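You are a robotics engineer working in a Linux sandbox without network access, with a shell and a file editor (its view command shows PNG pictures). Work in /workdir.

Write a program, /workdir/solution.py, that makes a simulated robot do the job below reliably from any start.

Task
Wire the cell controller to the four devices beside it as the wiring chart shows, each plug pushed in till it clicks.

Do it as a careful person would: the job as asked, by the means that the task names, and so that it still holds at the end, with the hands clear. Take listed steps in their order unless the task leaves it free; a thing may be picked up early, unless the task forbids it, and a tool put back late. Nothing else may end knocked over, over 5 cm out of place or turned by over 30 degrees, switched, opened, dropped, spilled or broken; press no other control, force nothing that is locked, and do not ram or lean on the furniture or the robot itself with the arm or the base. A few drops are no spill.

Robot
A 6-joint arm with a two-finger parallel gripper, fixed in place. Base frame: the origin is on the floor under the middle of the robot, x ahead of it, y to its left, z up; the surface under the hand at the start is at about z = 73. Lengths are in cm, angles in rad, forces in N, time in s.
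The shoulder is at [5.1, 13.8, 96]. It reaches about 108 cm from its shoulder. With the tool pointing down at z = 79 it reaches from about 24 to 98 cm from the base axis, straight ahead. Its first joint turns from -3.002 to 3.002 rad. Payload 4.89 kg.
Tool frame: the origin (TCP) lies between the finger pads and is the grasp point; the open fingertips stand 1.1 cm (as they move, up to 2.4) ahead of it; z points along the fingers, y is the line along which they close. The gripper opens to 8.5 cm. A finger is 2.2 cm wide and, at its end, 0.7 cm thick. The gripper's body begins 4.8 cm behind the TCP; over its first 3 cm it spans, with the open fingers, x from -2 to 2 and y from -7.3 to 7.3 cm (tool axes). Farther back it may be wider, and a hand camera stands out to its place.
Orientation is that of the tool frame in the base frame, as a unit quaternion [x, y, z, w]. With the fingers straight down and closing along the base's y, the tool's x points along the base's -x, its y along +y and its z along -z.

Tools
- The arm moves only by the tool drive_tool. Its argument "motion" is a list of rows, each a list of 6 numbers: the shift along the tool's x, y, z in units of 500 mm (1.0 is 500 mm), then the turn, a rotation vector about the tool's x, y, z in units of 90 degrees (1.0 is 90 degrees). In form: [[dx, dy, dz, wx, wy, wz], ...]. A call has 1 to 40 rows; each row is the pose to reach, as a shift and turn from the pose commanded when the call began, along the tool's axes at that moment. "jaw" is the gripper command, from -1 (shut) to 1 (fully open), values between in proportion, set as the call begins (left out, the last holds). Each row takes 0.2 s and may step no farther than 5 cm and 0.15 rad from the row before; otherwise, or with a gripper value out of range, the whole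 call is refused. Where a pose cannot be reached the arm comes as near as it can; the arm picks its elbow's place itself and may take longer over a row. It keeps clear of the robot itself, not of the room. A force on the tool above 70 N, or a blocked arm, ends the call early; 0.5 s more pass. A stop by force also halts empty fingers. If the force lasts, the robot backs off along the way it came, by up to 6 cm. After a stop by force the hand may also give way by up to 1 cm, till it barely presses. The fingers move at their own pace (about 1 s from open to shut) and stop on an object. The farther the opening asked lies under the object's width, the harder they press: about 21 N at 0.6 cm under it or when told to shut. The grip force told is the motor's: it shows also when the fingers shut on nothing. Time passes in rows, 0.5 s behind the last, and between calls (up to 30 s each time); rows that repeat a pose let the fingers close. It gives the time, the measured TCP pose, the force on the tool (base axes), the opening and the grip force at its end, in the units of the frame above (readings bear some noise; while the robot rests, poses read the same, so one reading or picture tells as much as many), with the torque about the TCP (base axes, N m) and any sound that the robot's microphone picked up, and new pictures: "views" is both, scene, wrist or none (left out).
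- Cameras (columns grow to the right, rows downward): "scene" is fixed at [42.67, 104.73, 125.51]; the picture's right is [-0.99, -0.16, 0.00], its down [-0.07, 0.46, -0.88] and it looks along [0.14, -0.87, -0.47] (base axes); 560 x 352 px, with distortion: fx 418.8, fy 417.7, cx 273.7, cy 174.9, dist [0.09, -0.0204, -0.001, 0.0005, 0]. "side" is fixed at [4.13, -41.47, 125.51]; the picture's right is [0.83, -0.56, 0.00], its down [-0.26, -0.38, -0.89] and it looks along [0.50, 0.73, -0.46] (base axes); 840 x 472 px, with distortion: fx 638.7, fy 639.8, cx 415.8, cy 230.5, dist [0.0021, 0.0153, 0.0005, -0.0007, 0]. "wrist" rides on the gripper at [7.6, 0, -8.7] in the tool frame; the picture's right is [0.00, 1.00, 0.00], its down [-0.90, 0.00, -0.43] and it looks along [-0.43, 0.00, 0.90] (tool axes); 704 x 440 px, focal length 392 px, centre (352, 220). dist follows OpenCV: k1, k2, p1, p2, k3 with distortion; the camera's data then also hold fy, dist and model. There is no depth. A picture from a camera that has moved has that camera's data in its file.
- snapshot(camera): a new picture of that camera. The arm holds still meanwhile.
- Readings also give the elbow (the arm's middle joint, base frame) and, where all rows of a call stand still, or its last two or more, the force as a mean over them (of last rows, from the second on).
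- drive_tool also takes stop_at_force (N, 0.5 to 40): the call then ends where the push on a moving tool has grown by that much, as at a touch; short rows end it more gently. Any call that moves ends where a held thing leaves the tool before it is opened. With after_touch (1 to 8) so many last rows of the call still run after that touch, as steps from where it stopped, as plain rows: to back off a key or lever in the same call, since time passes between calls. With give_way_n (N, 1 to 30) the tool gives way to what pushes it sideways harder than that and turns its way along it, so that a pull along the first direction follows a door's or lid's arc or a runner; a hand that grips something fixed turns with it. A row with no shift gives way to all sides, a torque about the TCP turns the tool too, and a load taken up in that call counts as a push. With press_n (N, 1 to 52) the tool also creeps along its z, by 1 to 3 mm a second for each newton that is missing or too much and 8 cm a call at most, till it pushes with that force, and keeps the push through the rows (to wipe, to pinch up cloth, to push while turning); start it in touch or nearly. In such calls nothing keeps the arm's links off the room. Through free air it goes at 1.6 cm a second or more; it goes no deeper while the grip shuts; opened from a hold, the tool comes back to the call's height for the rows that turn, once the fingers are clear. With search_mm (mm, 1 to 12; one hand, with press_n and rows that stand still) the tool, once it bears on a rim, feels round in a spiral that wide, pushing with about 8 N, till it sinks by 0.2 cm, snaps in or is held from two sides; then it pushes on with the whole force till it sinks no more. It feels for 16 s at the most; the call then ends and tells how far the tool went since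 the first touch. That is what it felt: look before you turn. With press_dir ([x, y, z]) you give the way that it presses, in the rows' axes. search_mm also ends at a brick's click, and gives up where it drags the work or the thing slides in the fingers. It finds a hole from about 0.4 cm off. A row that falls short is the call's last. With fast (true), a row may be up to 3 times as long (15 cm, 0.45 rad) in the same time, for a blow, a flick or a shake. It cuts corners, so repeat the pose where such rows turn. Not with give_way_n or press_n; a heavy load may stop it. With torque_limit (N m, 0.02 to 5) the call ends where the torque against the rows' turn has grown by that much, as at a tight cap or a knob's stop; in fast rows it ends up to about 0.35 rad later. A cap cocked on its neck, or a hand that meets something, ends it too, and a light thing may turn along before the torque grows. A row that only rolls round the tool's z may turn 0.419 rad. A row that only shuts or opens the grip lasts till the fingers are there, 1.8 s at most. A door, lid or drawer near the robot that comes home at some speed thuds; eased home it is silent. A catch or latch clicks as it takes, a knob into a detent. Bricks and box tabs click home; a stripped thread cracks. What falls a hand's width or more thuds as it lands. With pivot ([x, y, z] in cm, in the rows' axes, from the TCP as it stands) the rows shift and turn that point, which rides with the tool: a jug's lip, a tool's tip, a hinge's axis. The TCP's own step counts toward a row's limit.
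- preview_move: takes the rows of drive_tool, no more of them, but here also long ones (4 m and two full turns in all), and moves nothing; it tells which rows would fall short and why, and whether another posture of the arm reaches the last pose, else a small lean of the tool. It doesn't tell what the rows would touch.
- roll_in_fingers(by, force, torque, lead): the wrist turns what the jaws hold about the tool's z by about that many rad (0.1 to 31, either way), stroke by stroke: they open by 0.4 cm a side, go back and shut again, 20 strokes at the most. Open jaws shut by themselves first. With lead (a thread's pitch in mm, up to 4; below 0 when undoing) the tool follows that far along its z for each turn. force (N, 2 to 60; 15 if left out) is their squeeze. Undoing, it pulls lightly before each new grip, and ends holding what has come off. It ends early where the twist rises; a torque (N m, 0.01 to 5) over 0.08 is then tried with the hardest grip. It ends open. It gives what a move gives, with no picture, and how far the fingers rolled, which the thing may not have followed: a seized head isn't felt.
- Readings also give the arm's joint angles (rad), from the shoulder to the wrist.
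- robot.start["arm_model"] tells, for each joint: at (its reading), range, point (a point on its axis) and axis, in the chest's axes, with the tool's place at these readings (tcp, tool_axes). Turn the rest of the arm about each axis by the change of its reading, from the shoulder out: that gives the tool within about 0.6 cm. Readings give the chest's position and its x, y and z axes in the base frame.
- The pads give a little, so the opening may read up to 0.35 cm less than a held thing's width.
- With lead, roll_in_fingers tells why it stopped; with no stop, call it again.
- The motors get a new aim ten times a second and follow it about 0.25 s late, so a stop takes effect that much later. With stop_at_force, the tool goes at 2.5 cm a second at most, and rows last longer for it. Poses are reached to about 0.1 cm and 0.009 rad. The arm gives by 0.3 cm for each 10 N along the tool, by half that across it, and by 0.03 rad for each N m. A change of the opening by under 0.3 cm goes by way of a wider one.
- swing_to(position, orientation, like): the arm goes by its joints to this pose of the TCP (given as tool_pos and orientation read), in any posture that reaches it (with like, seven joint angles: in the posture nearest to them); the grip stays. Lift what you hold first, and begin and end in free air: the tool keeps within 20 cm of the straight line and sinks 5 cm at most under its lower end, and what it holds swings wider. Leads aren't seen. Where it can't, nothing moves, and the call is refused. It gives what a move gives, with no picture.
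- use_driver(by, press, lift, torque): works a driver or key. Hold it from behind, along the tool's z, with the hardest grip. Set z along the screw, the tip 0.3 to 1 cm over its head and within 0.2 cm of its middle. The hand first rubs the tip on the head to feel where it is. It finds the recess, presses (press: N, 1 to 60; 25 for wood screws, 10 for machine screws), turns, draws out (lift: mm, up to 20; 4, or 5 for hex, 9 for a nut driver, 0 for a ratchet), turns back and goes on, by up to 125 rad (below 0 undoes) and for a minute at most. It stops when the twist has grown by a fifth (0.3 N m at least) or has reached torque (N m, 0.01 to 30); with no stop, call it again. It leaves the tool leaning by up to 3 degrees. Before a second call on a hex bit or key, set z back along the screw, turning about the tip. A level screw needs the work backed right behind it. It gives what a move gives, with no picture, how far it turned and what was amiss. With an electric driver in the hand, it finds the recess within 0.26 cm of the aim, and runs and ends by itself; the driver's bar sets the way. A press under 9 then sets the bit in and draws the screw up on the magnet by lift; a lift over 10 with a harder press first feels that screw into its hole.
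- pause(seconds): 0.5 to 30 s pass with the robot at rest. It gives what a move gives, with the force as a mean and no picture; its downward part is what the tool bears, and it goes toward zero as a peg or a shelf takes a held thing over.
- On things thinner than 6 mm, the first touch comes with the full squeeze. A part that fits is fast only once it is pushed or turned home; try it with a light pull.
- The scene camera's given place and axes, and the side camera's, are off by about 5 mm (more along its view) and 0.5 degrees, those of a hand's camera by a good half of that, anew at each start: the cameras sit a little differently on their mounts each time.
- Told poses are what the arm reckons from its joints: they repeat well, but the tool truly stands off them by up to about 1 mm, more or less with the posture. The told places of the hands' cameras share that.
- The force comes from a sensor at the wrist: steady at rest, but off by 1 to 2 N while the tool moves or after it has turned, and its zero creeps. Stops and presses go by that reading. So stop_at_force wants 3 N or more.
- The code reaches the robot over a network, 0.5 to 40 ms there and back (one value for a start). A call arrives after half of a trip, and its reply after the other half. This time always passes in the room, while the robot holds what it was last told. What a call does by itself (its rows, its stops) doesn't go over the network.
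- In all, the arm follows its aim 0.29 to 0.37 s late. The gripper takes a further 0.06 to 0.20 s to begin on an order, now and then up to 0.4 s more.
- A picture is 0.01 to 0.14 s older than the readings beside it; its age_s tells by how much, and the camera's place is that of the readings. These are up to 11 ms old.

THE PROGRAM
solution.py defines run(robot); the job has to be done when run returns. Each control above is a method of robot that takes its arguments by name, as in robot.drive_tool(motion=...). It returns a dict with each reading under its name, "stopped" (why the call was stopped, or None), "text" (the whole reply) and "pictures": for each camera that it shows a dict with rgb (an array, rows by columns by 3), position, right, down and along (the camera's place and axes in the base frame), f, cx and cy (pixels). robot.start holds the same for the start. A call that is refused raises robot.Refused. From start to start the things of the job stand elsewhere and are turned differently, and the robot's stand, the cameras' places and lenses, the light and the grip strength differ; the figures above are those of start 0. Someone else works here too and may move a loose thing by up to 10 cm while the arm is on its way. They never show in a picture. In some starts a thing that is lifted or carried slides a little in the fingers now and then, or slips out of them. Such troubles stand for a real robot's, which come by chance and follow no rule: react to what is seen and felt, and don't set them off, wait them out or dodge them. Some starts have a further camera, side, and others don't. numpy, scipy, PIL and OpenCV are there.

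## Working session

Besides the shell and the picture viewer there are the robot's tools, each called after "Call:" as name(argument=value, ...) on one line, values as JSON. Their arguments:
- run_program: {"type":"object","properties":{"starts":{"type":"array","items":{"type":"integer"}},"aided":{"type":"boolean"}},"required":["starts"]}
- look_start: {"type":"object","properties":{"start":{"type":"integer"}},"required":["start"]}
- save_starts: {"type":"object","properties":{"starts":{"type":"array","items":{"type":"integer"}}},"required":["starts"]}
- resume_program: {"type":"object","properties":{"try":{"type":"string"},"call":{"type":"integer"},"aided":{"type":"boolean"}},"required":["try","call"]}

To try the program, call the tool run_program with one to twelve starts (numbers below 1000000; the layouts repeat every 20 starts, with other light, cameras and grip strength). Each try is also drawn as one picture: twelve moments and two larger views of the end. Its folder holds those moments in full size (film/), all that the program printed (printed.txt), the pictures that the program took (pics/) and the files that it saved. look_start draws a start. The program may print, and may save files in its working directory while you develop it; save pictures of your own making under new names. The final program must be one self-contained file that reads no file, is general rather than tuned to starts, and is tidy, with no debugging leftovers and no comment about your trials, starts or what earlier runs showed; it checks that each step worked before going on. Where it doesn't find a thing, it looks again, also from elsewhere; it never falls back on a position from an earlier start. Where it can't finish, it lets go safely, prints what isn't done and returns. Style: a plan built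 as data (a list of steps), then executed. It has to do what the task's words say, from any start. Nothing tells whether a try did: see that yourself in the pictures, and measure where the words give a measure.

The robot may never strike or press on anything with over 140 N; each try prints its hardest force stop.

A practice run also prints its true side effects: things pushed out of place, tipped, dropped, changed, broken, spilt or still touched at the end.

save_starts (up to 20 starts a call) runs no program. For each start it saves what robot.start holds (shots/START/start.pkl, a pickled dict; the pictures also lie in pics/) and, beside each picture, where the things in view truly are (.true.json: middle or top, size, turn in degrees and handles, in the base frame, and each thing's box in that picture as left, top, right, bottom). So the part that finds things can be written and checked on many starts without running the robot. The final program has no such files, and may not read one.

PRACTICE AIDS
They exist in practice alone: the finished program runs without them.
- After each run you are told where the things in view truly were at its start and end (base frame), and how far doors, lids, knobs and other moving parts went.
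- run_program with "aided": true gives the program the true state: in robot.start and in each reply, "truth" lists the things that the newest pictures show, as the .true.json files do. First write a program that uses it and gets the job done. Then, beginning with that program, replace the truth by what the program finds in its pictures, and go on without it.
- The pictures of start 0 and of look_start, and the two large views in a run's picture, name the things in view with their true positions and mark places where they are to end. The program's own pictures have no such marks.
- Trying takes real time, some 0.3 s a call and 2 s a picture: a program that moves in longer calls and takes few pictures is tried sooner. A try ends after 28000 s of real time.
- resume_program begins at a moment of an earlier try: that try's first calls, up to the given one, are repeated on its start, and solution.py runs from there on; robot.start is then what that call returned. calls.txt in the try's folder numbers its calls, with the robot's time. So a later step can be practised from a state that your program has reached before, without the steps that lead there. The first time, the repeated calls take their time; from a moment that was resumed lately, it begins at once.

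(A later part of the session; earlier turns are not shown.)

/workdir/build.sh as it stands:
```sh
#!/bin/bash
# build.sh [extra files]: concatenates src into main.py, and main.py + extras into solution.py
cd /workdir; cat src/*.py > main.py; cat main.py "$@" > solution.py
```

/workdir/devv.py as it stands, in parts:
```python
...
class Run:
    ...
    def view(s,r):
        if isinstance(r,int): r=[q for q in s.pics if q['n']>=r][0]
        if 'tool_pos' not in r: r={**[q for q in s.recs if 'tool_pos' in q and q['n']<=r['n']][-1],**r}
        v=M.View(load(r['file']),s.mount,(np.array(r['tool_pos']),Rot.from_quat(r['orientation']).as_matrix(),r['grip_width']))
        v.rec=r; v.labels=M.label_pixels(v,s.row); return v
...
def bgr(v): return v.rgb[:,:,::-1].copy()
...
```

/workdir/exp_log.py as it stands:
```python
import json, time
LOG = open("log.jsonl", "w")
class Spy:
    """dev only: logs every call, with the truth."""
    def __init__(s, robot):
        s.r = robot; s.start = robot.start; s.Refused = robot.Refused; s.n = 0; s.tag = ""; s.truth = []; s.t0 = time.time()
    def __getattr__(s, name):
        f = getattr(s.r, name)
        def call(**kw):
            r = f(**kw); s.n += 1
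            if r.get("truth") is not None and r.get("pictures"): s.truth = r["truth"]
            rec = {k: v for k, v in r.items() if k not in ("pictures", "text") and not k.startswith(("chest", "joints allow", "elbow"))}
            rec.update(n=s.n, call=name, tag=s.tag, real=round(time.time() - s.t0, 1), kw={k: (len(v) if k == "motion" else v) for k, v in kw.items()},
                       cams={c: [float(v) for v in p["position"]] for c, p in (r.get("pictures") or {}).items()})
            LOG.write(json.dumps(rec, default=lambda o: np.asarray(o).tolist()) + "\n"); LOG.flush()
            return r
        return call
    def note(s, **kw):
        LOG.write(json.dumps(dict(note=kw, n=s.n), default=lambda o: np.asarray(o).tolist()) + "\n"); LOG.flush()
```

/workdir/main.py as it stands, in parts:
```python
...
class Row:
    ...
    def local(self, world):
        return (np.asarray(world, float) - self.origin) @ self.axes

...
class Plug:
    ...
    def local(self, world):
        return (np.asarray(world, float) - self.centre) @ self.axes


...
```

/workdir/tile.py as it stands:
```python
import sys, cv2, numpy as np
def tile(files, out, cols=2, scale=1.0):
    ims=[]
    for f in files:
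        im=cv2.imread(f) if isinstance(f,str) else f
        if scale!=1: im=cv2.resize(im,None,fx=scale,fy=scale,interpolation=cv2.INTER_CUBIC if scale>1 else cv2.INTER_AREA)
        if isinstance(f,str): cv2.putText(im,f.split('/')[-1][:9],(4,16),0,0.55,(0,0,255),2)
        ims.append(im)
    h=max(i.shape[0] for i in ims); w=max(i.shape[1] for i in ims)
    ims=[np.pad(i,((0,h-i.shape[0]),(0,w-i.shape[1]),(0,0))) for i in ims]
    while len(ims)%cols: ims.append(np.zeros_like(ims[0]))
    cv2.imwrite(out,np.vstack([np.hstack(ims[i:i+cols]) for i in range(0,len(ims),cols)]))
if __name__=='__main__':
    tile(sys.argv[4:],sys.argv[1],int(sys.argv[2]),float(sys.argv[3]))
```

Call:
resume_program(try="031_start215", call=250)

```text
start 215: the program ran to its end; ended at 719 s after 27 calls; force stops 0; side effects: none; picture: runs/032_start215/film.png
truly, at the start (base frame, cm): blue lead middle [42.6, 46.1, 73.4]; blue plug middle [55.3, 47.4, 73.7], turned -87.0 degrees; blue plug middle [52.5, 43.4, 73.7], turned -85.0 degrees; green lead middle [42.4, 50.9, 73.4]; green plug middle [50.5, 59.3, 73.7], turned -55.0 degrees; green plug middle [53.1, 55.7, 73.7], turned -55.0 degrees; red lead middle [47.9, 38.0, 73.3]; red plug middle [59.3, 36.5, 73.7], turned -109.0 degrees; red plug middle [57.9, 32.3, 73.7], turned -109.0 degrees; orange lead middle [39.3, 20.8, 73.4]; orange plug middle [50.7, 18.8, 73.7], turned -111.0 degrees; orange plug middle [49.0, 14.5, 73.7], turned -111.0 degrees; black lead middle [46.0, 21.6, 73.9]; black plug middle [56.7, 25.9, 73.7], turned -78.0 degrees; black plug middle [57.6, 21.6, 73.7], turned -78.0 degrees; purple lead middle [34.6, -2.9, 73.3]
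truly, at the end (base frame, cm): blue lead middle [50.6, 47.3, 74.5]; blue plug middle [60.3, 59.0, 75.8], turned -90.0 degrees; blue plug middle [60.3, 35.7, 75.8], turned -90.0 degrees; green lead middle [49.2, 38.6, 74.6]; green plug middle [60.3, 44.8, 75.8], turned -90.0 degrees; green plug middle [60.3, 32.3, 75.8], turned -90.0 degrees; red lead middle [50.0, 39.1, 74.3]; red plug middle [60.1, 49.2, 75.8], turned -90.0 degrees; red plug middle [60.1, 28.9, 75.8], turned -90.0 degrees; orange lead middle [40.8, 15.0, 73.3]; orange plug middle [52.3, 17.8, 73.7], turned -92.0 degrees; orange plug middle [50.3, 6.5, 73.8], turned -130.0 degrees; black lead middle [50.4, 10.6, 75.0]; black plug middle [60.3, 22.1, 75.8], turned -90.0 degrees; black plug middle [60.3, -0.8, 75.8], turned -90.0 degrees; purple lead middle [35.5, -2.1, 73.3]
Step(action='connect', lead='green', socket=('shaker driver', 'DATA'))
7 green DATA -9.2,20.6,0.8 17 m0.99 wire t26 L[0. 0. 0.] c4.3 pinned
END real 56 calls 27 {'connect': 1}
```

```bash
cd /workdir; rm -rf src_v9; cp -r src src_v9; ./build.sh; python lint.py; awk 'length>120' solution.py; ./build.sh exp_log.py exp_dev.py; python -c "import solution"; rm -f log.jsonl; tail -5 solution.py
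```

```text
blank-line issues []
def run(robot):
    spy = Spy(robot)
    try: _run(spy)
    except Exception: traceback.print_exc(file=__import__("sys").stdout)
    print("END real", round(time.time() - spy.t0), "calls", spy.n, dict(CNT))
```

Call:
run_program(starts=[275,295,268,274,276,260,261,267,265,270,271,273])

```text
start 275: the program ran to its end; ended at 1062 s after 412 calls; force stops 0; side effects: none; picture: runs/033_start275/film.png
truly, at the start (base frame, cm): blue lead middle [42.6, 46.1, 73.4]; blue plug middle [55.3, 47.4, 73.7], turned -87.0 degrees; blue plug middle [52.5, 43.4, 73.7], turned -85.0 degrees; green lead middle [42.4, 50.9, 73.4]; green plug middle [50.5, 59.3, 73.7], turned -55.0 degrees; green plug middle [53.1, 55.7, 73.7], turned -55.0 degrees; red lead middle [47.9, 38.0, 73.3]; red plug middle [59.3, 36.5, 73.7], turned -109.0 degrees; red plug middle [57.9, 32.3, 73.7], turned -109.0 degrees; orange lead middle [39.3, 20.8, 73.4]; orange plug middle [50.7, 18.8, 73.7], turned -111.0 degrees; orange plug middle [49.0, 14.5, 73.7], turned -111.0 degrees; black lead middle [46.0, 21.6, 73.9]; black plug middle [56.7, 25.9, 73.7], turned -78.0 degrees; black plug middle [57.6, 21.6, 73.7], turned -78.0 degrees; purple lead middle [34.6, -2.9, 73.3]
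truly, at the end (base frame, cm): blue lead middle [50.6, 47.2, 74.5]; blue plug middle [60.3, 59.0, 75.8], turned -90.0 degrees; blue plug middle [60.3, 35.7, 75.8], turned -90.0 degrees; green lead middle [49.2, 38.5, 74.8]; green plug middle [60.3, 44.8, 75.8], turned -90.0 degrees; green plug middle [60.3, 32.3, 75.8], turned -90.0 degrees; red lead middle [50.0, 39.3, 74.4]; red plug middle [60.1, 49.2, 75.8], turned -90.0 degrees; red plug middle [60.1, 28.9, 75.8], turned -90.0 degrees; orange lead middle [50.1, 16.0, 74.5]; orange plug middle [60.1, 25.5, 75.8], turned -90.0 degrees; orange plug middle [60.1, 6.8, 75.8], turned -90.0 degrees; black lead middle [50.7, 11.9, 74.7]; black plug middle [60.3, 22.1, 75.8], turned -90.0 degrees; black plug middle [60.3, -0.8, 75.8], turned -90.0 degrees; purple lead middle [49.5, 11.7, 74.7]
END real 1342 calls 412 {'connect': 14, 'free': 4, 'check': 1}

start 295: the program ran to its end; ended at 1081 s after 403 calls; force stops 0; side effects: none; picture: runs/033_start295/film.png
truly, at the start (base frame, cm): blue lead middle [42.6, 46.1, 73.4]; blue plug middle [55.3, 47.4, 73.7], turned -87.0 degrees; blue plug middle [52.5, 43.4, 73.7], turned -85.0 degrees; green lead middle [42.4, 50.9, 73.4]; green plug middle [50.5, 59.3, 73.7], turned -55.0 degrees; green plug middle [53.1, 55.7, 73.7], turned -55.0 degrees; red lead middle [47.9, 38.0, 73.3]; red plug middle [59.3, 36.5, 73.7], turned -109.0 degrees; red plug middle [57.9, 32.3, 73.7], turned -109.0 degrees; orange lead middle [39.3, 20.8, 73.4]; orange plug middle [50.7, 18.8, 73.7], turned -111.0 degrees; orange plug middle [49.0, 14.5, 73.7], turned -111.0 degrees; black lead middle [46.0, 21.6, 73.9]; black plug middle [56.7, 25.9,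 73.7], turned -78.0 degrees; black plug middle [57.6, 21.6, 73.7], turned -78.0 degrees; purple lead middle [34.6, -2.9, 73.3]
truly, at the end (base frame, cm): blue lead middle [50.6, 47.3, 74.5]; blue plug middle [60.3, 59.0, 75.8], turned -89.0 degrees; blue plug middle [60.3, 35.7, 75.8], turned -90.0 degrees; green lead middle [49.2, 38.6, 74.5]; green plug middle [60.3, 44.8, 75.8], turned -90.0 degrees; green plug middle [60.3, 32.3, 75.9], turned -90.0 degrees; red lead middle [50.0, 39.2, 74.3]; red plug middle [60.1, 49.2, 75.8], turned -90.0 degrees; red plug middle [60.1, 28.9, 75.8], turned -91.0 degrees; orange lead middle [49.9, 16.8, 74.5]; orange plug middle [60.1, 25.5, 75.8], turned -90.0 degrees; orange plug middle [60.1, 6.8, 75.8], turned -90.0 degrees; black lead middle [50.5, 10.6, 74.7]; black plug middle [60.3, 22.1, 75.8], turned -90.0 degrees; black plug middle [60.3, -0.8, 75.8], turned -90.0 degrees; purple lead middle [49.5, 11.4, 74.5]
END real 1342 calls 403 {'connect': 14, 'free': 4, 'check': 1}

start 268: the program ran to its end; ended at 1063 s after 397 calls; force stops 0; side effects: none; picture: runs/033_start268/film.png
truly, at the start (base frame, cm): blue lead middle [41.5, 34.7, 73.3]; blue plug middle [52.9, 37.3, 73.7], turned -88.0 degrees; blue plug middle [53.1, 32.9, 73.7], turned -88.0 degrees; green lead middle [48.1, 45.0, 73.3]; green plug middle [59.7, 45.2, 73.7], turned -100.0 degrees; green plug middle [59.0, 40.9, 73.7], turned -100.0 degrees; red lead middle [45.4, 24.4, 73.6]; red plug middle [56.5, 27.9, 73.7], turned -83.0 degrees; red plug middle [56.7, 22.7, 73.7], turned -87.0 degrees; orange lead middle [48.2, 4.8, 73.3]; orange plug middle [59.6, 6.2, 73.7], turned -94.0 degrees; orange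 plug middle [59.3, 1.8, 73.7], turned -94.0 degrees; black lead middle [48.3, 21.7, 73.4]; black plug middle [59.3, 18.0, 73.7], turned -120.0 degrees; black plug middle [57.2, 14.1, 73.7], turned -117.0 degrees; purple lead middle [42.6, -11.6, 73.3]
truly, at the end (base frame, cm): blue lead middle [55.5, 37.3, 74.9]; blue plug middle [65.3, 49.0, 75.8], turned -90.0 degrees; blue plug middle [65.3, 25.7, 75.8], turned -90.0 degrees; green lead middle [54.2, 28.4, 74.8]; green plug middle [65.3, 34.8, 75.8], turned -90.0 degrees; green plug middle [65.3, 22.3, 75.8], turned -90.0 degrees; red lead middle [54.9, 28.7, 75.2]; red plug middle [65.0, 39.2, 75.8], turned -89.0 degrees; red plug middle [64.9, 18.9, 75.8], turned -91.0 degrees; orange lead middle [54.9, 6.2, 74.2]; orange plug middle [65.1, 15.5, 75.8], turned -90.0 degrees; orange plug middle [65.1, -3.2, 75.8], turned -90.0 degrees; black lead middle [55.7, 1.4, 75.4]; black plug middle [65.3, 12.1, 75.8], turned -30.0 degrees; black plug middle [65.3, -10.8, 75.8], turned -90.0 degrees; purple lead middle [54.5, 1.0, 74.3]
215 ! the fingers shut to 0.00 cm at the black lead
END real 1294 calls 397 {'connect': 14, 'free': 4, 'check': 1}

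start 274: the program ran to its end; ended at 1272 s after 464 calls; force stops 0; side effects: none; picture: runs/033_start274/film.png
truly, at the start (base frame, cm): blue lead middle [49.1, 42.6, 73.3]; blue plug middle [60.0, 46.9, 73.7], turned -79.0 degrees; blue plug middle [60.8, 42.5, 73.7], turned -79.0 degrees; green lead middle [47.4, 59.1, 73.3]; green plug middle [58.9, 57.6, 73.7], turned -108.0 degrees; green plug middle [57.6, 53.5, 73.7], turned -108.0 degrees; red lead middle [56.7, 34.6, 73.3]; red plug middle [67.7, 37.8, 73.7], turned -85.0 degrees; red plug middle [68.1, 33.4, 73.7], turned -85.0 degrees; orange lead middle [54.1, 20.7, 73.4]; orange plug middle [65.1, 17.2, 73.7], turned -119.0 degrees; orange plug middle [62.9, 13.3, 73.7], turned -118.0 degrees; black lead middle [52.2, 22.9, 73.5]; black plug middle [62.4, 28.6, 73.7], turned -73.0 degrees; black plug middle [63.9, 24.4, 73.7], turned -71.0 degrees; purple lead middle [44.7, -2.6, 73.3]
truly, at the end (base frame, cm): blue lead middle [60.5, 47.2, 74.6]; blue plug middle [70.3, 59.0, 75.8], turned -90.0 degrees; blue plug middle [70.3, 35.7, 75.8], turned -90.0 degrees; green lead middle [59.2, 38.5, 74.4]; green plug middle [70.3, 44.8, 75.8], turned -90.0 degrees; green plug middle [70.3, 32.3, 75.8], turned -90.0 degrees; red lead middle [60.1, 39.1, 74.3]; red plug middle [70.1, 49.2, 75.8], turned -90.0 degrees; red plug middle [70.1, 28.9, 75.8], turned -90.0 degrees; orange lead middle [59.8, 16.0, 74.6]; orange plug middle [70.1, 25.5, 75.8], turned -90.0 degrees; orange plug middle [70.1, 6.8, 75.8], turned -90.0 degrees; black lead middle [60.6, 11.3, 74.9]; black plug middle [70.3, -0.8, 75.8], turned 90.0 degrees; black plug middle [70.3, 22.1, 75.8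], turned 90.0 degrees; purple lead middle [59.4, 10.8, 74.7]
102 ! the black plug is not where it was
109 ! the black plug is not where it was
116 ! the black plug is not where it was
123 ! the black plug is not where it was
END real 1537 calls 464 {'connect': 19, 'free': 4, 'unplug': 1, 'check': 1}

start 276: the program ran to its end; ended at 1051 s after 395 calls; force stops 0; side effects: none; picture: runs/033_start276/film.png
truly, at the start (base frame, cm): blue lead middle [49.6, 47.5, 73.3]; blue plug middle [60.7, 51.0, 73.7], turned -83.0 degrees; blue plug middle [61.3, 46.6, 73.7], turned -83.0 degrees; green lead middle [48.4, 58.1, 73.3]; green plug middle [58.1, 64.5, 73.7], turned -67.0 degrees; green plug middle [59.8, 60.5, 73.7], turned -67.0 degrees; red lead middle [43.4, 34.9, 73.6]; red plug middle [52.3, 42.0, 73.7], turned -70.0 degrees; red plug middle [55.0, 37.5, 73.7], turned -65.0 degrees; orange lead middle [49.5, 22.9, 73.3]; orange plug middle [60.9, 22.6, 73.7], turned -101.0 degrees; orange plug middle [60.0, 18.3, 73.7], turned -103.0 degrees; black lead middle [47.9, 33.7, 73.4]; black plug middle [59.5, 32.3, 73.7], turned -109.0 degrees; black plug middle [58.2, 28.1, 73.7], turned -105.0 degrees; purple lead middle [50.5, -6.7, 73.3]
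truly, at the end (base frame, cm): blue lead middle [55.5, 52.4, 74.7]; blue plug middle [65.3, 64.0, 75.8], turned -90.0 degrees; blue plug middle [65.3, 40.7, 75.8], turned -90.0 degrees; green lead middle [54.2, 43.6, 74.5]; green plug middle [65.3, 49.8, 75.8], turned -90.0 degrees; green plug middle [65.3, 37.3, 75.8], turned -90.0 degrees; red lead middle [55.0, 44.1, 74.3]; red plug middle [65.1, 54.2, 75.8], turned -90.0 degrees; red plug middle [65.1, 33.9, 75.8], turned -90.0 degrees; orange lead middle [54.8, 21.1, 74.4]; orange plug middle [65.1, 30.5, 75.8], turned -90.0 degrees; orange plug middle [65.1, 11.8, 75.8], turned -90.0 degrees; black lead middle [55.6, 15.7, 74.4]; black plug middle [65.3, 27.1, 75.8], turned -90.0 degrees; black plug middle [65.3, 4.2, 75.8], turned -90.0 degrees; purple lead middle [54.5, 16.2, 74.5]
END real 1274 calls 395 {'connect': 14, 'free': 4, 'check': 1}

start 260: the program ran to its end; ended at 1029 s after 387 calls; force stops 0; side effects: none; picture: runs/033_start260/film.png
truly, at the start (base frame, cm): blue lead middle [41.9, 46.2, 73.3]; blue plug middle [52.4, 51.3, 73.7], turned -75.0 degrees; blue plug middle [53.5, 47.0, 73.7], turned -75.0 degrees; green lead middle [52.9, 55.1, 73.3]; green plug middle [63.1, 51.5, 73.7], turned -106.0 degrees; green plug middle [61.8, 47.3, 73.7], turned -106.0 degrees; red lead middle [44.5, 39.5, 73.3]; red plug middle [55.7, 42.3, 73.7], turned -87.0 degrees; red plug middle [55.9, 37.9, 73.7], turned -87.0 degrees; orange lead middle [52.2, 25.7, 73.4]; orange plug middle [63.5, 24.1, 73.7], turned -107.0 degrees; orange plug middle [62.2, 19.9, 73.7], turned -109.0 degrees; black lead middle [48.3, 32.2, 73.4]; black plug middle [60.0, 33.4,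 73.7], turned -94.0 degrees; black plug middle [59.5, 29.2, 73.7], turned -94.0 degrees; purple lead middle [52.4, -7.8, 73.3]
truly, at the end (base frame, cm): blue lead middle [55.6, 52.4, 74.4]; blue plug middle [65.3, 64.0, 75.8], turned -90.0 degrees; blue plug middle [65.3, 40.7, 75.8], turned -90.0 degrees; green lead middle [54.6, 45.4, 74.6]; green plug middle [65.3, 49.8, 75.8], turned -90.0 degrees; green plug middle [65.3, 37.3, 75.8], turned -90.0 degrees; red lead middle [55.0, 44.1, 74.4]; red plug middle [65.1, 54.2, 75.8], turned -90.0 degrees; red plug middle [65.1, 33.9, 75.8], turned -90.0 degrees; orange lead middle [54.8, 20.9, 74.3]; orange plug middle [65.1, 30.5, 75.8], turned -90.0 degrees; orange plug middle [65.1, 11.8, 75.8], turned -90.0 degrees; black lead middle [55.5, 15.5, 74.8]; black plug middle [65.3, 27.1, 75.8], turned -90.0 degrees; black plug middle [65.3, 4.2, 75.8], turned -91.0 degrees; purple lead middle [54.5, 15.8, 74.3]
END real 1258 calls 387 {'connect': 14, 'free': 3, 'check': 1}

start 261: the program ran to its end; ended at 1114 s after 404 calls; force stops 0; side effects: none; picture: runs/033_start261/film.png
truly, at the start (base frame, cm): blue lead middle [62.6, 39.1, 73.4]; blue plug middle [71.1, 47.1, 73.7], turned -57.0 degrees; blue plug middle [73.4, 43.4, 73.7], turned -58.0 degrees; green lead middle [52.3, 50.5, 73.3]; green plug middle [64.0, 50.3, 73.7], turned -102.0 degrees; green plug middle [63.1, 46.0, 73.7], turned -102.0 degrees; red lead middle [58.2, 34.6, 73.3]; red plug middle [69.3, 37.5, 73.7], turned -86.0 degrees; red plug middle [69.6, 33.1, 73.7], turned -87.0 degrees; orange lead middle [61.4, 10.8, 73.3]; orange plug middle [71.2, 16.4, 73.7], turned -67.0 degrees; orange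 plug middle [72.9, 12.4, 73.7], turned -67.0 degrees; black lead middle [59.4, 24.5, 73.3]; black plug middle [70.5, 27.9, 73.7], turned -84.0 degrees; black plug middle [71.0, 23.5, 73.7], turned -84.0 degrees; purple lead middle [50.9, -2.0, 73.3]
truly, at the end (base frame, cm): blue lead middle [65.6, 47.3, 74.4]; blue plug middle [75.3, 59.0, 75.8], turned -90.0 degrees; blue plug middle [75.3, 35.7, 75.8], turned -90.0 degrees; green lead middle [64.3, 39.0, 74.4]; green plug middle [75.3, 44.8, 75.8], turned -90.0 degrees; green plug middle [75.3, 32.3, 75.8], turned -91.0 degrees; red lead middle [65.0, 39.1, 74.7]; red plug middle [75.1, 49.2, 75.8], turned -90.0 degrees; red plug middle [75.1, 28.9, 75.8], turned -90.0 degrees; orange lead middle [64.9, 16.7, 74.3]; orange plug middle [75.1, 25.5, 75.8], turned -90.0 degrees; orange plug middle [75.1, 6.8, 75.8], turned -90.0 degrees; black lead middle [65.6, 10.7, 74.4]; black plug middle [75.3, 22.1, 75.8], turned -90.0 degrees; black plug middle [75.3, -0.8, 75.8], turned -90.0 degrees; purple lead middle [64.5, 11.2, 74.6]
END real 1423 calls 404 {'connect': 14, 'free': 4, 'check': 1}

start 267: the program ran to its end; ended at 995 s after 382 calls; force stops 0; side effects: none; picture: runs/033_start267/film.png
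truly, at the start (base frame, cm): blue lead middle [62.2, 40.6, 73.3]; blue plug middle [73.9, 40.6, 73.7], turned -101.0 degrees; blue plug middle [73.1, 36.3, 73.7], turned -101.0 degrees; green lead middle [56.3, 47.9, 73.3]; green plug middle [65.4, 55.1, 73.7], turned -61.0 degrees; green plug middle [67.5, 51.2, 73.7], turned -63.0 degrees; red lead middle [56.4, 32.7, 73.3]; red plug middle [67.7, 31.0, 73.7], turned -110.0 degrees; red plug middle [66.2, 26.8, 73.7], turned -110.0 degrees; orange lead middle [53.5, 7.4, 73.3]; orange plug middle [63.2, 13.6, 73.7], turned -69.0 degrees; orange plug middle [64.8, 9.5, 73.7], turned -69.0 degrees; black lead middle [62.3, 19.1, 73.3]; black plug middle [73.7, 21.6, 73.7], turned -89.0 degrees; black plug middle [73.8, 17.2, 73.7], turned -89.0 degrees; purple lead middle [53.7, -10.2, 73.3]
truly, at the end (base frame, cm): blue lead middle [65.5, 42.3, 74.6]; blue plug middle [75.3, 54.0, 75.8], turned -90.0 degrees; blue plug middle [75.3, 30.7, 75.8], turned -90.0 degrees; green lead middle [64.2, 33.6, 74.4]; green plug middle [75.3, 39.8, 75.8], turned -90.0 degrees; green plug middle [75.3, 27.3, 75.8], turned -90.0 degrees; red lead middle [65.0, 34.1, 74.3]; red plug middle [75.1, 44.2, 75.8], turned -89.0 degrees; red plug middle [75.1, 23.9, 75.8], turned -90.0 degrees; orange lead middle [64.8, 10.9, 74.4]; orange plug middle [75.1, 20.5, 75.8], turned -90.0 degrees; orange plug middle [75.1, 1.8, 75.8], turned -90.0 degrees; black lead middle [65.5, 5.6, 74.8]; black plug middle [75.3, 17.1, 75.8], turned -90.0 degrees; black plug middle [75.3, -5.8, 75.8], turned -90.0 degrees; purple lead middle [64.4, 5.5, 74.4]
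END real 1184 calls 382 {'connect': 14, 'free': 3, 'check': 1}

start 265: the program ran to its end; ended at 1073 s after 404 calls; force stops 0; side effects: none; picture: runs/033_start265/film.png
truly, at the start (base frame, cm): blue lead middle [41.5, 49.4, 73.4]; blue plug middle [53.0, 52.8, 73.7], turned -82.0 degrees; blue plug middle [52.8, 48.6, 73.7], turned -81.0 degrees; green lead middle [51.1, 53.8, 73.3]; green plug middle [62.7, 53.8, 73.7], turned -101.0 degrees; green plug middle [61.9, 49.4, 73.7], turned -101.0 degrees; red lead middle [47.4, 43.7, 73.5]; red plug middle [58.7, 44.6, 73.7], turned -94.0 degrees; red plug middle [58.4, 40.2, 73.7], turned -95.0 degrees; orange lead middle [48.0, 19.6, 73.3]; orange plug middle [58.5, 24.3, 73.7], turned -77.0 degrees; orange plug middle [59.5, 20.1, 73.7], turned -77.0 degrees; black lead middle [50.9, 29.8, 73.3]; black plug middle [61.2, 35.4, 73.7], turned -73.0 degrees; black plug middle [62.5, 31.2, 73.7], turned -73.0 degrees; purple lead middle [53.0, -9.4, 73.3]
truly, at the end (base frame, cm): blue lead middle [55.6, 52.3, 74.3]; blue plug middle [65.3, 64.0, 75.8], turned -90.0 degrees; blue plug middle [65.3, 40.7, 75.8], turned -90.0 degrees; green lead middle [54.3, 44.3, 74.6]; green plug middle [65.3, 49.8, 75.8], turned -90.0 degrees; green plug middle [65.3, 37.3, 75.8], turned -90.0 degrees; red lead middle [55.0, 43.9, 74.3]; red plug middle [65.1, 54.2, 75.9], turned -90.0 degrees; red plug middle [65.1, 33.9, 75.8], turned -90.0 degrees; orange lead middle [54.8, 21.1, 74.3]; orange plug middle [65.1, 30.5, 75.8], turned -90.0 degrees; orange plug middle [65.1, 11.8, 75.8], turned -90.0 degrees; black lead middle [55.6, 15.7, 74.4]; black plug middle [65.3, 27.1, 75.8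], turned -90.0 degrees; black plug middle [65.3, 4.2, 75.8], turned -90.0 degrees; purple lead middle [54.5, 15.7, 74.5]
276 ! the purple lead lies where the fingers can't get at it
283 ! the purple lead lies where the fingers can't get at it
290 ! the purple lead lies where the fingers can't get at it
END real 1320 calls 404 {'connect': 14, 'free': 6, 'check': 1}

start 270: the program ran to its end; ended at 1027 s after 388 calls; force stops 0; side effects: none; picture: runs/033_start270/film.png
truly, at the start (base frame, cm): blue lead middle [48.9, 49.5, 73.4]; blue plug middle [61.6, 50.6, 73.7], turned -96.0 degrees; blue plug middle [58.8, 45.0, 73.7], turned -92.0 degrees; green lead middle [49.7, 58.8, 73.3]; green plug middle [60.9, 62.0, 73.7], turned -85.0 degrees; green plug middle [61.2, 57.6, 73.7], turned -85.0 degrees; red lead middle [57.3, 45.8, 73.3]; red plug middle [67.8, 49.3, 73.7], turned -88.0 degrees; red plug middle [69.2, 44.9, 73.7], turned -86.0 degrees; orange lead middle [52.5, 26.5, 73.4]; orange plug middle [64.1, 23.2, 73.7], turned -113.0 degrees; orange plug middle [61.4, 20.8, 73.7], turned -102.0 degrees; black lead middle [54.7, 29.5, 73.4]; black plug middle [66.0, 33.2, 73.7], turned -82.0 degrees; black plug middle [66.1, 28.9, 73.7], turned -83.0 degrees; purple lead middle [50.7, 4.6, 73.3]
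truly, at the end (base frame, cm): blue lead middle [60.5, 52.3, 74.7]; blue plug middle [70.3, 64.0, 75.8], turned -90.0 degrees; blue plug middle [70.3, 40.7, 75.8], turned -90.0 degrees; green lead middle [59.2, 43.6, 74.4]; green plug middle [70.3, 49.8, 75.8], turned -90.0 degrees; green plug middle [70.3, 37.3, 75.8], turned -90.0 degrees; red lead middle [60.1, 44.1, 74.3]; red plug middle [70.1, 54.2, 75.8], turned -90.0 degrees; red plug middle [70.1, 33.9, 75.8], turned -90.0 degrees; orange lead middle [59.8, 21.2, 74.3]; orange plug middle [70.1, 30.5, 75.8], turned -90.0 degrees; orange plug middle [70.1, 11.8, 75.8], turned -90.0 degrees; black lead middle [60.4, 15.6, 74.9]; black plug middle [70.3, 27.1, 75.8], turned -90.0 degrees; black plug middle [70.3, 4.2, 75.8], turned -90.0 degrees; purple lead middle [59.5, 15.8, 74.4]
17 ! the fingers met something at the orange lead
END real 1278 calls 388 {'connect': 15, 'free': 3, 'check': 1}

start 271: the program ran to its end; ended at 1052 s after 389 calls; force stops 0; side effects: none; picture: runs/033_start271/film.png
truly, at the start (base frame, cm): blue lead middle [54.9, 40.4, 73.4]; blue plug middle [64.5, 47.7, 73.7], turned -60.0 degrees; blue plug middle [65.2, 44.2, 73.7], turned -55.0 degrees; green lead middle [61.4, 53.8, 73.3]; green plug middle [70.8, 60.6, 73.7], turned -65.0 degrees; green plug middle [72.7, 56.6, 73.7], turned -65.0 degrees; red lead middle [59.0, 36.3, 73.4]; red plug middle [69.9, 38.6, 73.7], turned -87.0 degrees; red plug middle [70.7, 35.2, 73.7], turned -89.0 degrees; orange lead middle [61.5, 12.6, 73.4]; orange plug middle [72.4, 16.1, 73.7], turned -86.0 degrees; orange plug middle [72.7, 11.7, 73.7], turned -86.0 degrees; black lead middle [56.6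, 23.2, 73.3]; black plug middle [67.2, 28.0, 73.7], turned -77.0 degrees; black plug middle [68.2, 23.8, 73.7], turned -77.0 degrees; purple lead middle [51.5, -2.1, 73.3]
truly, at the end (base frame, cm): blue lead middle [65.7, 47.4, 74.9]; blue plug middle [75.3, 59.0, 75.7], turned -90.0 degrees; blue plug middle [75.3, 35.7, 75.8], turned -90.0 degrees; green lead middle [64.2, 38.6, 74.5]; green plug middle [75.3, 44.8, 75.9], turned -90.0 degrees; green plug middle [75.3, 32.3, 75.8], turned -90.0 degrees; red lead middle [64.9, 39.1, 74.9]; red plug middle [75.1, 49.2, 75.9], turned -89.0 degrees; red plug middle [75.1, 28.9, 75.8], turned -92.0 degrees; orange lead middle [64.8, 15.6, 74.4]; orange plug middle [75.1, 25.5, 75.8], turned -90.0 degrees; orange plug middle [75.1, 6.8, 75.8], turned -90.0 degrees; black lead middle [65.6, 10.7, 74.4]; black plug middle [75.3, 22.1, 75.8], turned -90.0 degrees; black plug middle [75.3, -0.8, 75.8], turned -90.0 degrees; purple lead middle [64.4, 10.9, 74.5]
212 ! the purple lead lies where the fingers can't get at it
END real 1264 calls 389 {'connect': 14, 'free': 4, 'check': 1}

start 273: the program ran to its end; ended at 1055 s after 401 calls; force stops 0; side effects: none; picture: runs/033_start273/film.png
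truly, at the start (base frame, cm): blue lead middle [66.9, 4.8, 73.4]; blue plug middle [76.1, -2.5, 73.7], turned -136.0 degrees; blue plug middle [72.7, -5.2, 73.7], turned -140.0 degrees; green lead middle [70.6, 10.7, 73.4]; green plug middle [82.3, 10.3, 73.7], turned -103.0 degrees; green plug middle [81.2, 6.1, 73.7], turned -103.0 degrees; red lead middle [61.2, -4.3, 73.4]; red plug middle [72.2, -10.4, 73.7], turned -126.0 degrees; red plug middle [67.4, -12.7, 73.7], turned -121.0 degrees; orange lead middle [42.3, -15.4, 73.3]; orange plug middle [52.7, -20.3, 73.7], turned -126.0 degrees; orange plug middle [50.1, -23.8, 73.7], turned -126.0 degrees; black lead middle [56.1, -7.1, 73.3]; black plug middle [63.0, -15.8, 73.7], turned -151.0 degrees; black plug middle [59.8, -18.6, 73.7], turned -155.0 degrees; purple lead middle [36.2, -26.6, 73.6]
truly, at the end (base frame, cm): blue lead middle [72.8, 1.2, 74.9]; blue plug middle [87.9, 2.6, 75.8], turned -135.0 degrees; blue plug middle [71.4, -13.8, 75.8], turned -135.0 degrees; green lead middle [65.6, -4.5, 75.1]; green plug middle [77.9, -7.4, 75.8], turned -135.0 degrees; green plug middle [69.0, -16.3, 75.8], turned -133.0 degrees; red lead middle [66.2, -4.6, 74.7]; red plug middle [80.8, -4.2, 75.8], turned -135.0 degrees; red plug middle [66.5, -18.5, 75.8], turned -135.0 degrees; orange lead middle [50.3, -20.2, 74.6]; orange plug middle [64.1, -20.9, 75.8], turned -136.0 degrees; orange plug middle [50.9, -34.2, 75.8], turned -135.0 degrees; black lead middle [46.9, -24.6, 74.5]; black plug middle [61.8, -23.5, 75.8], turned -134.0 degrees; black plug middle [45.6, -39.7, 75.8], turned -135.0 degrees; purple lead middle [47.0, -23.2, 74.4]
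END real 1413 calls 401 {'connect': 14, 'free': 3, 'check': 1}
```

```bash
cd /workdir; cat ends.py; python ends.py 033 0 12; sed -n 1,16p runs/033_start274/steps.txt
```

```text
import sys,glob,cv2,numpy as np
rows=[]
for d in sorted(glob.glob(f'runs/{sys.argv[1]}*'))[int(sys.argv[2]):int(sys.argv[3])]:
    fs=sorted(glob.glob(d+'/pics/*_wrist.png'),key=lambda f:int(f.split('/')[-1].split('_')[0]))[-4:]
    r=np.hstack([cv2.resize(cv2.imread(f)[20:340,60:644],(467,256),interpolation=cv2.INTER_AREA) for f in fs])
    cv2.putText(r,d[5:],(5,20),0,.7,(255,255,255),2); rows.append(r)
cv2.imwrite('v/a.png',np.vstack(rows))
14 orange 4 -6.4,-8.3,0.7 -29 m0.99 wire t14 L[0. 0. 0.] c0.0 pinned
37 orange POWER -8.5,-12.3,0.7 -24 m0.99 wire t14 L[0. 0. 0.] c0.0 
56 free black
   at [-14.5 -10.7   0. ] yaw 75 c5.4 L[0. 0. 0.] -> [-31.   3.] from [-11. -14.  30.]
65   clear True hang 27 at [-14. -11.  52.]
78 black VENT -16.7,-10.5,0.7 -57 m0.96 wire t14 L[0. 0. 0.] c3.4 pinned
102 ! the black plug is not where it was
109 ! the black plug is not where it was
116 ! the black plug is not where it was
123 ! the black plug is not where it was
127 unplug black
140 free black
   at [-21.4 -12.5   0. ] yaw 23 c0.8 L[0. 0. 0.] -> [-26.  -9.] from [-6. -9. 25.]
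149   clear True hang 21 at [-21. -13.  43.]
161 black VENT -3.9,-6.6,0.7 13 m0.99 wire t14 L[0. 0. 0.] c0.0 
184 black 5 -21.4,-4.5,0.7 80 m0.99 wire t14 L[0. 0. 0.] c0.0 
```

View /workdir/v/a.png

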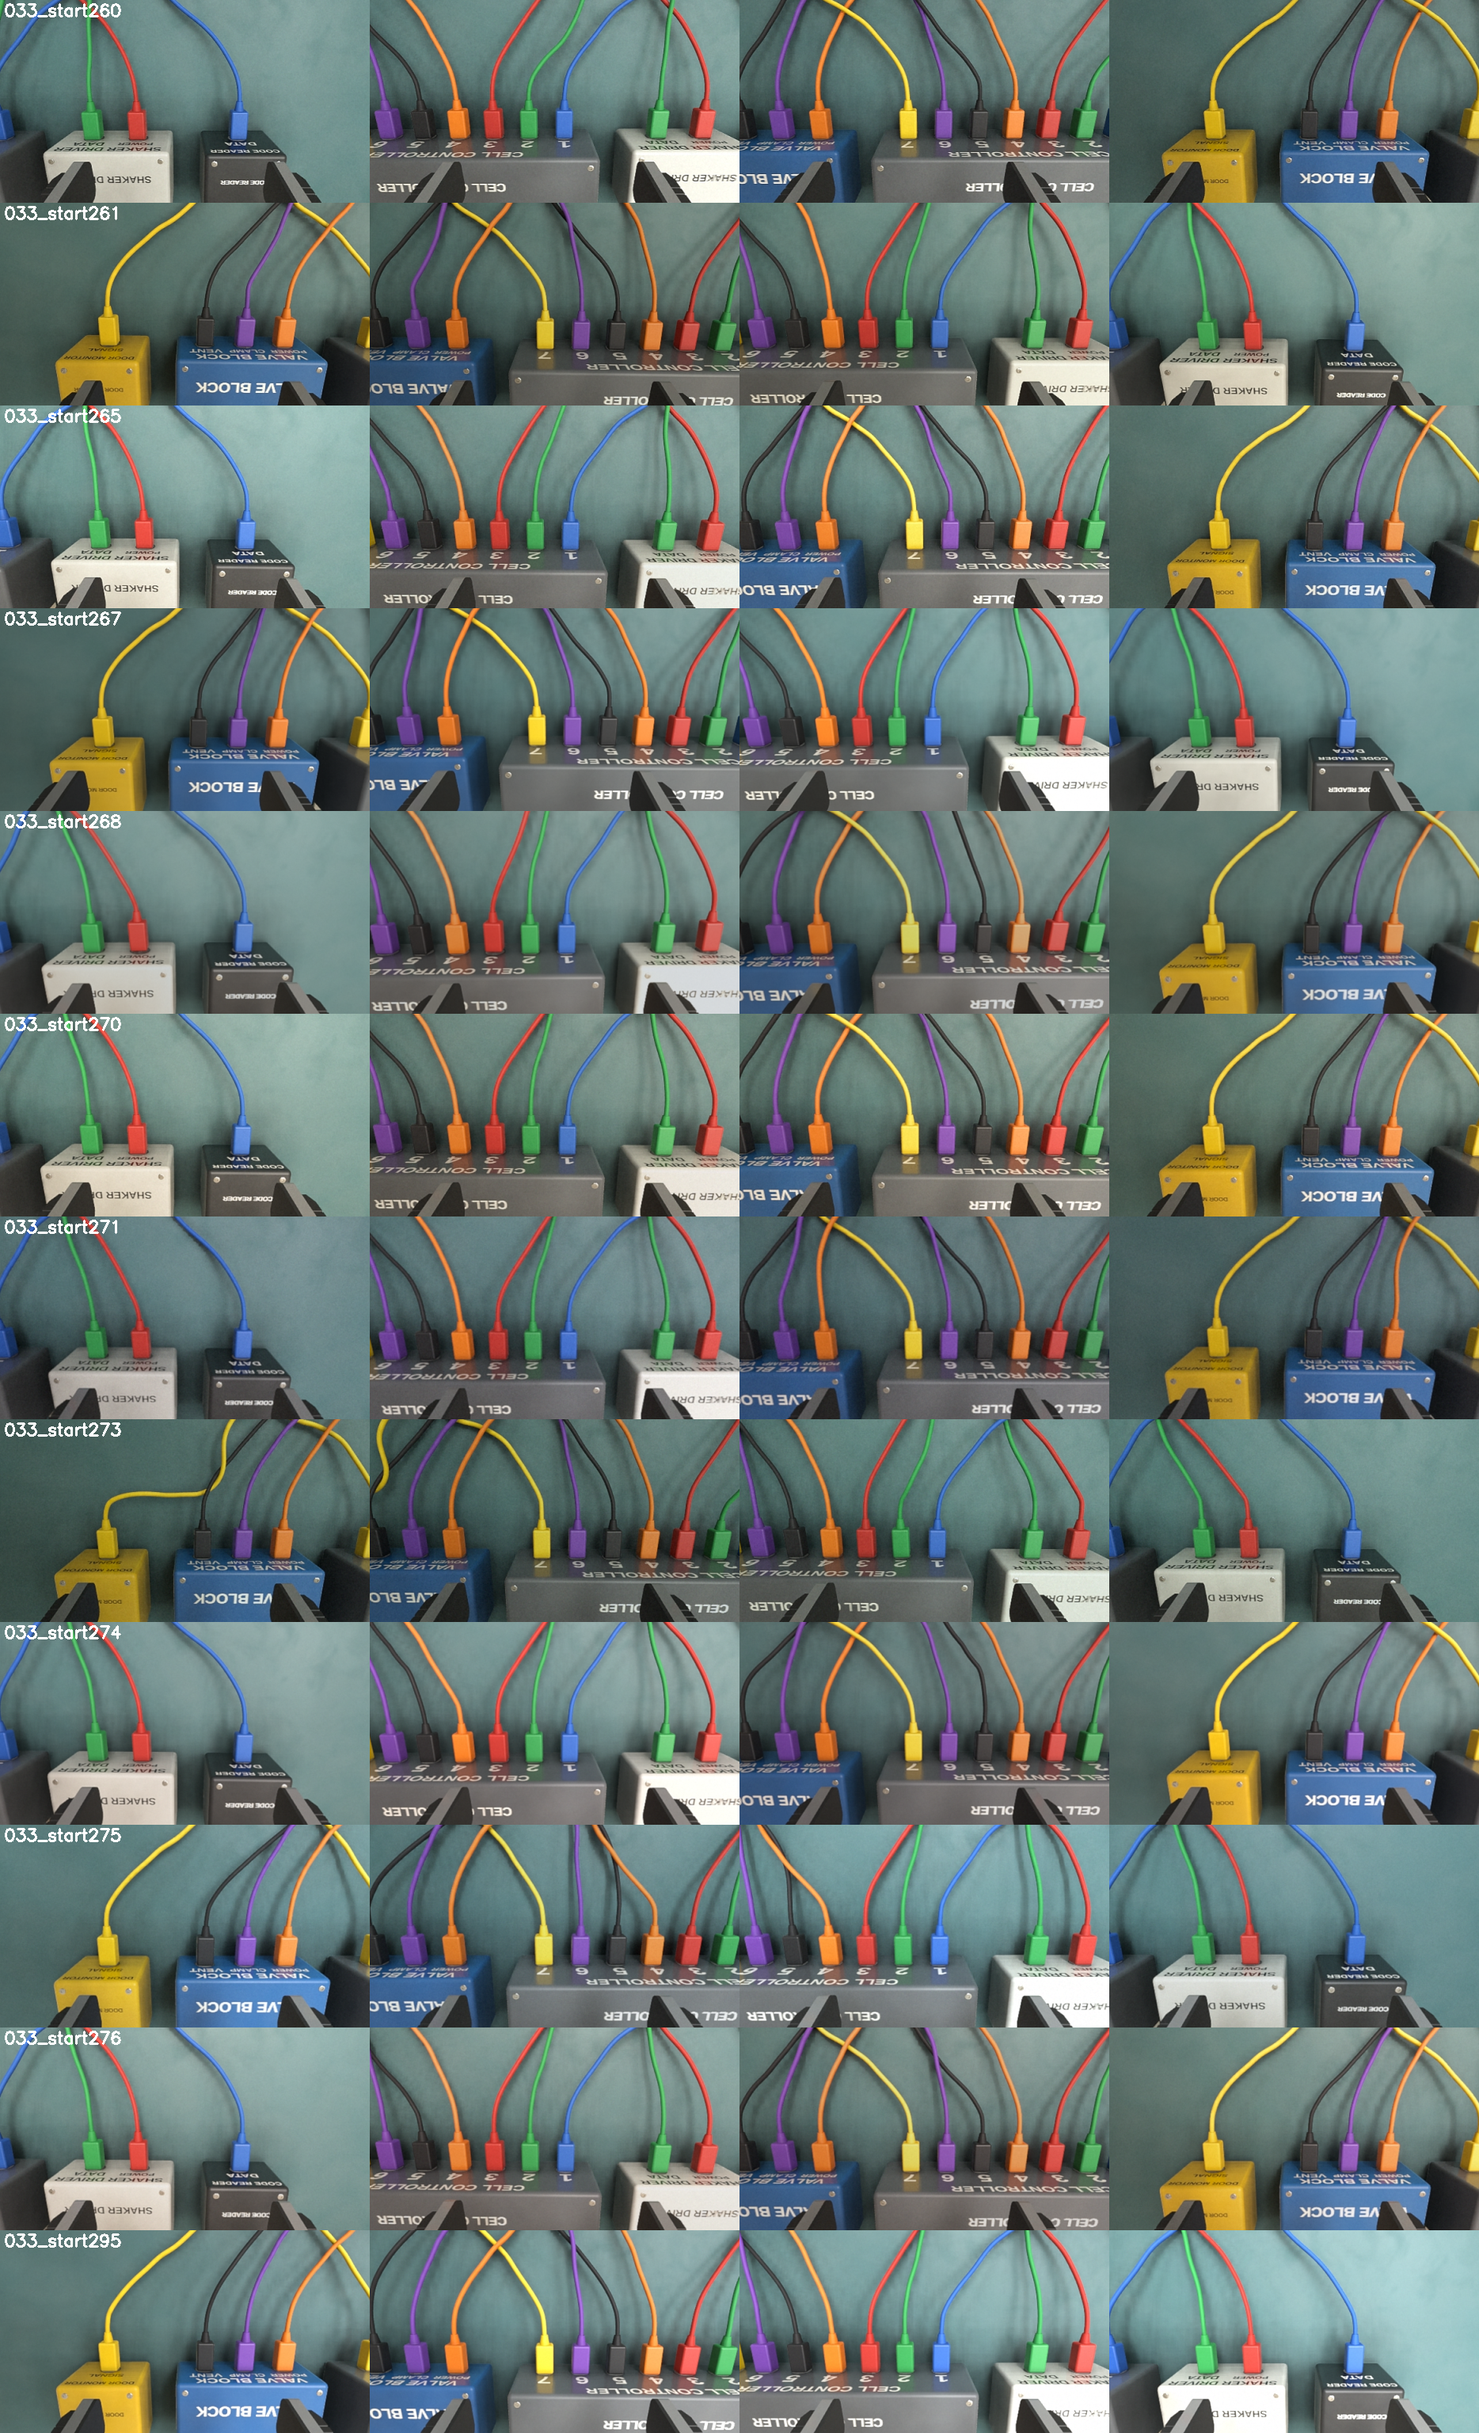

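```bash
cd /workdir; cat film.py; python film.py 033_start274 52,71,95,124 -35 10; cp v/a.png v/b.png; python - <<'E'
from devv import *
R=Run('033_start274'); ims=[]
for n in (100,101,102):
    v=R.view(n); ims.append(cv2.resize(bgr(v),(528,330)))
print([ (r['n'],[ (q['lead'],R.row.local(np.array(q['centre'])).round(1).tolist()) for q in r['note']['loose'] if q['lead']=='black']) for r in R.recs if 'loose' in r.get('note',{}) and 90<r['n']<130])
a=cv2.imread('v/b.png'); b=np.hstack(ims); w=max(a.shape[1],b.shape[1])
cv2.imwrite('v/a.png',np.vstack([np.pad(x,((0,0),(0,w-x.shape[1]),(0,0))) for x in (a,b)]))
E
```

```text
from devv import *
import sys
# film.py RUN lo hi | RUN n,n,.. [y0 y1]: top views of the scans
run=sys.argv[1]; R=Run(run); groups=[]; prev=False
for q in R.pics:
    s=q['tag'].endswith('scan')
    if s and not prev: groups.append([])
    if s: groups[-1].append(q)
    prev=s
a=sys.argv[2:]
if ',' in a[0]: groups=[next(g for g in groups if g[0]['n']>=int(n)) for n in a[0].split(',')]; a=a[1:]
else: groups=[g for g in groups if int(a[0])<=g[0]['n']<=int(a[1])][:12]; a=a[2:]
y0,y1=map(int,a) if a else (-48,48); ims=[]; S=7 if y1-y0>70 else 9
for g in groups:
    im,_=top(R,[R.view(q) for q in g[:8]],s=S,x0=-36,x1=1,y0=y0,y1=y1)
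    cv2.putText(im,str(g[0]['n']),(4,36*S),0,.6,(255,255,255),2); ims.append(im)
tile(ims,'v/a.png',max(2,1600//ims[0].shape[1])); print([g[0]['n'] for g in groups])
[53, 72, 96, 124]
[(99, [('black', [-10.2, -21.2, 0.7])]), (106, [('black', [-10.0, -20.9, 0.7])]), (113, [('black', [-10.0, -20.9, 0.7])]), (120, [('black', [-10.3, -19.5, 0.7])]), (127, [('black', [-10.3, -19.4, 0.7])])]
```

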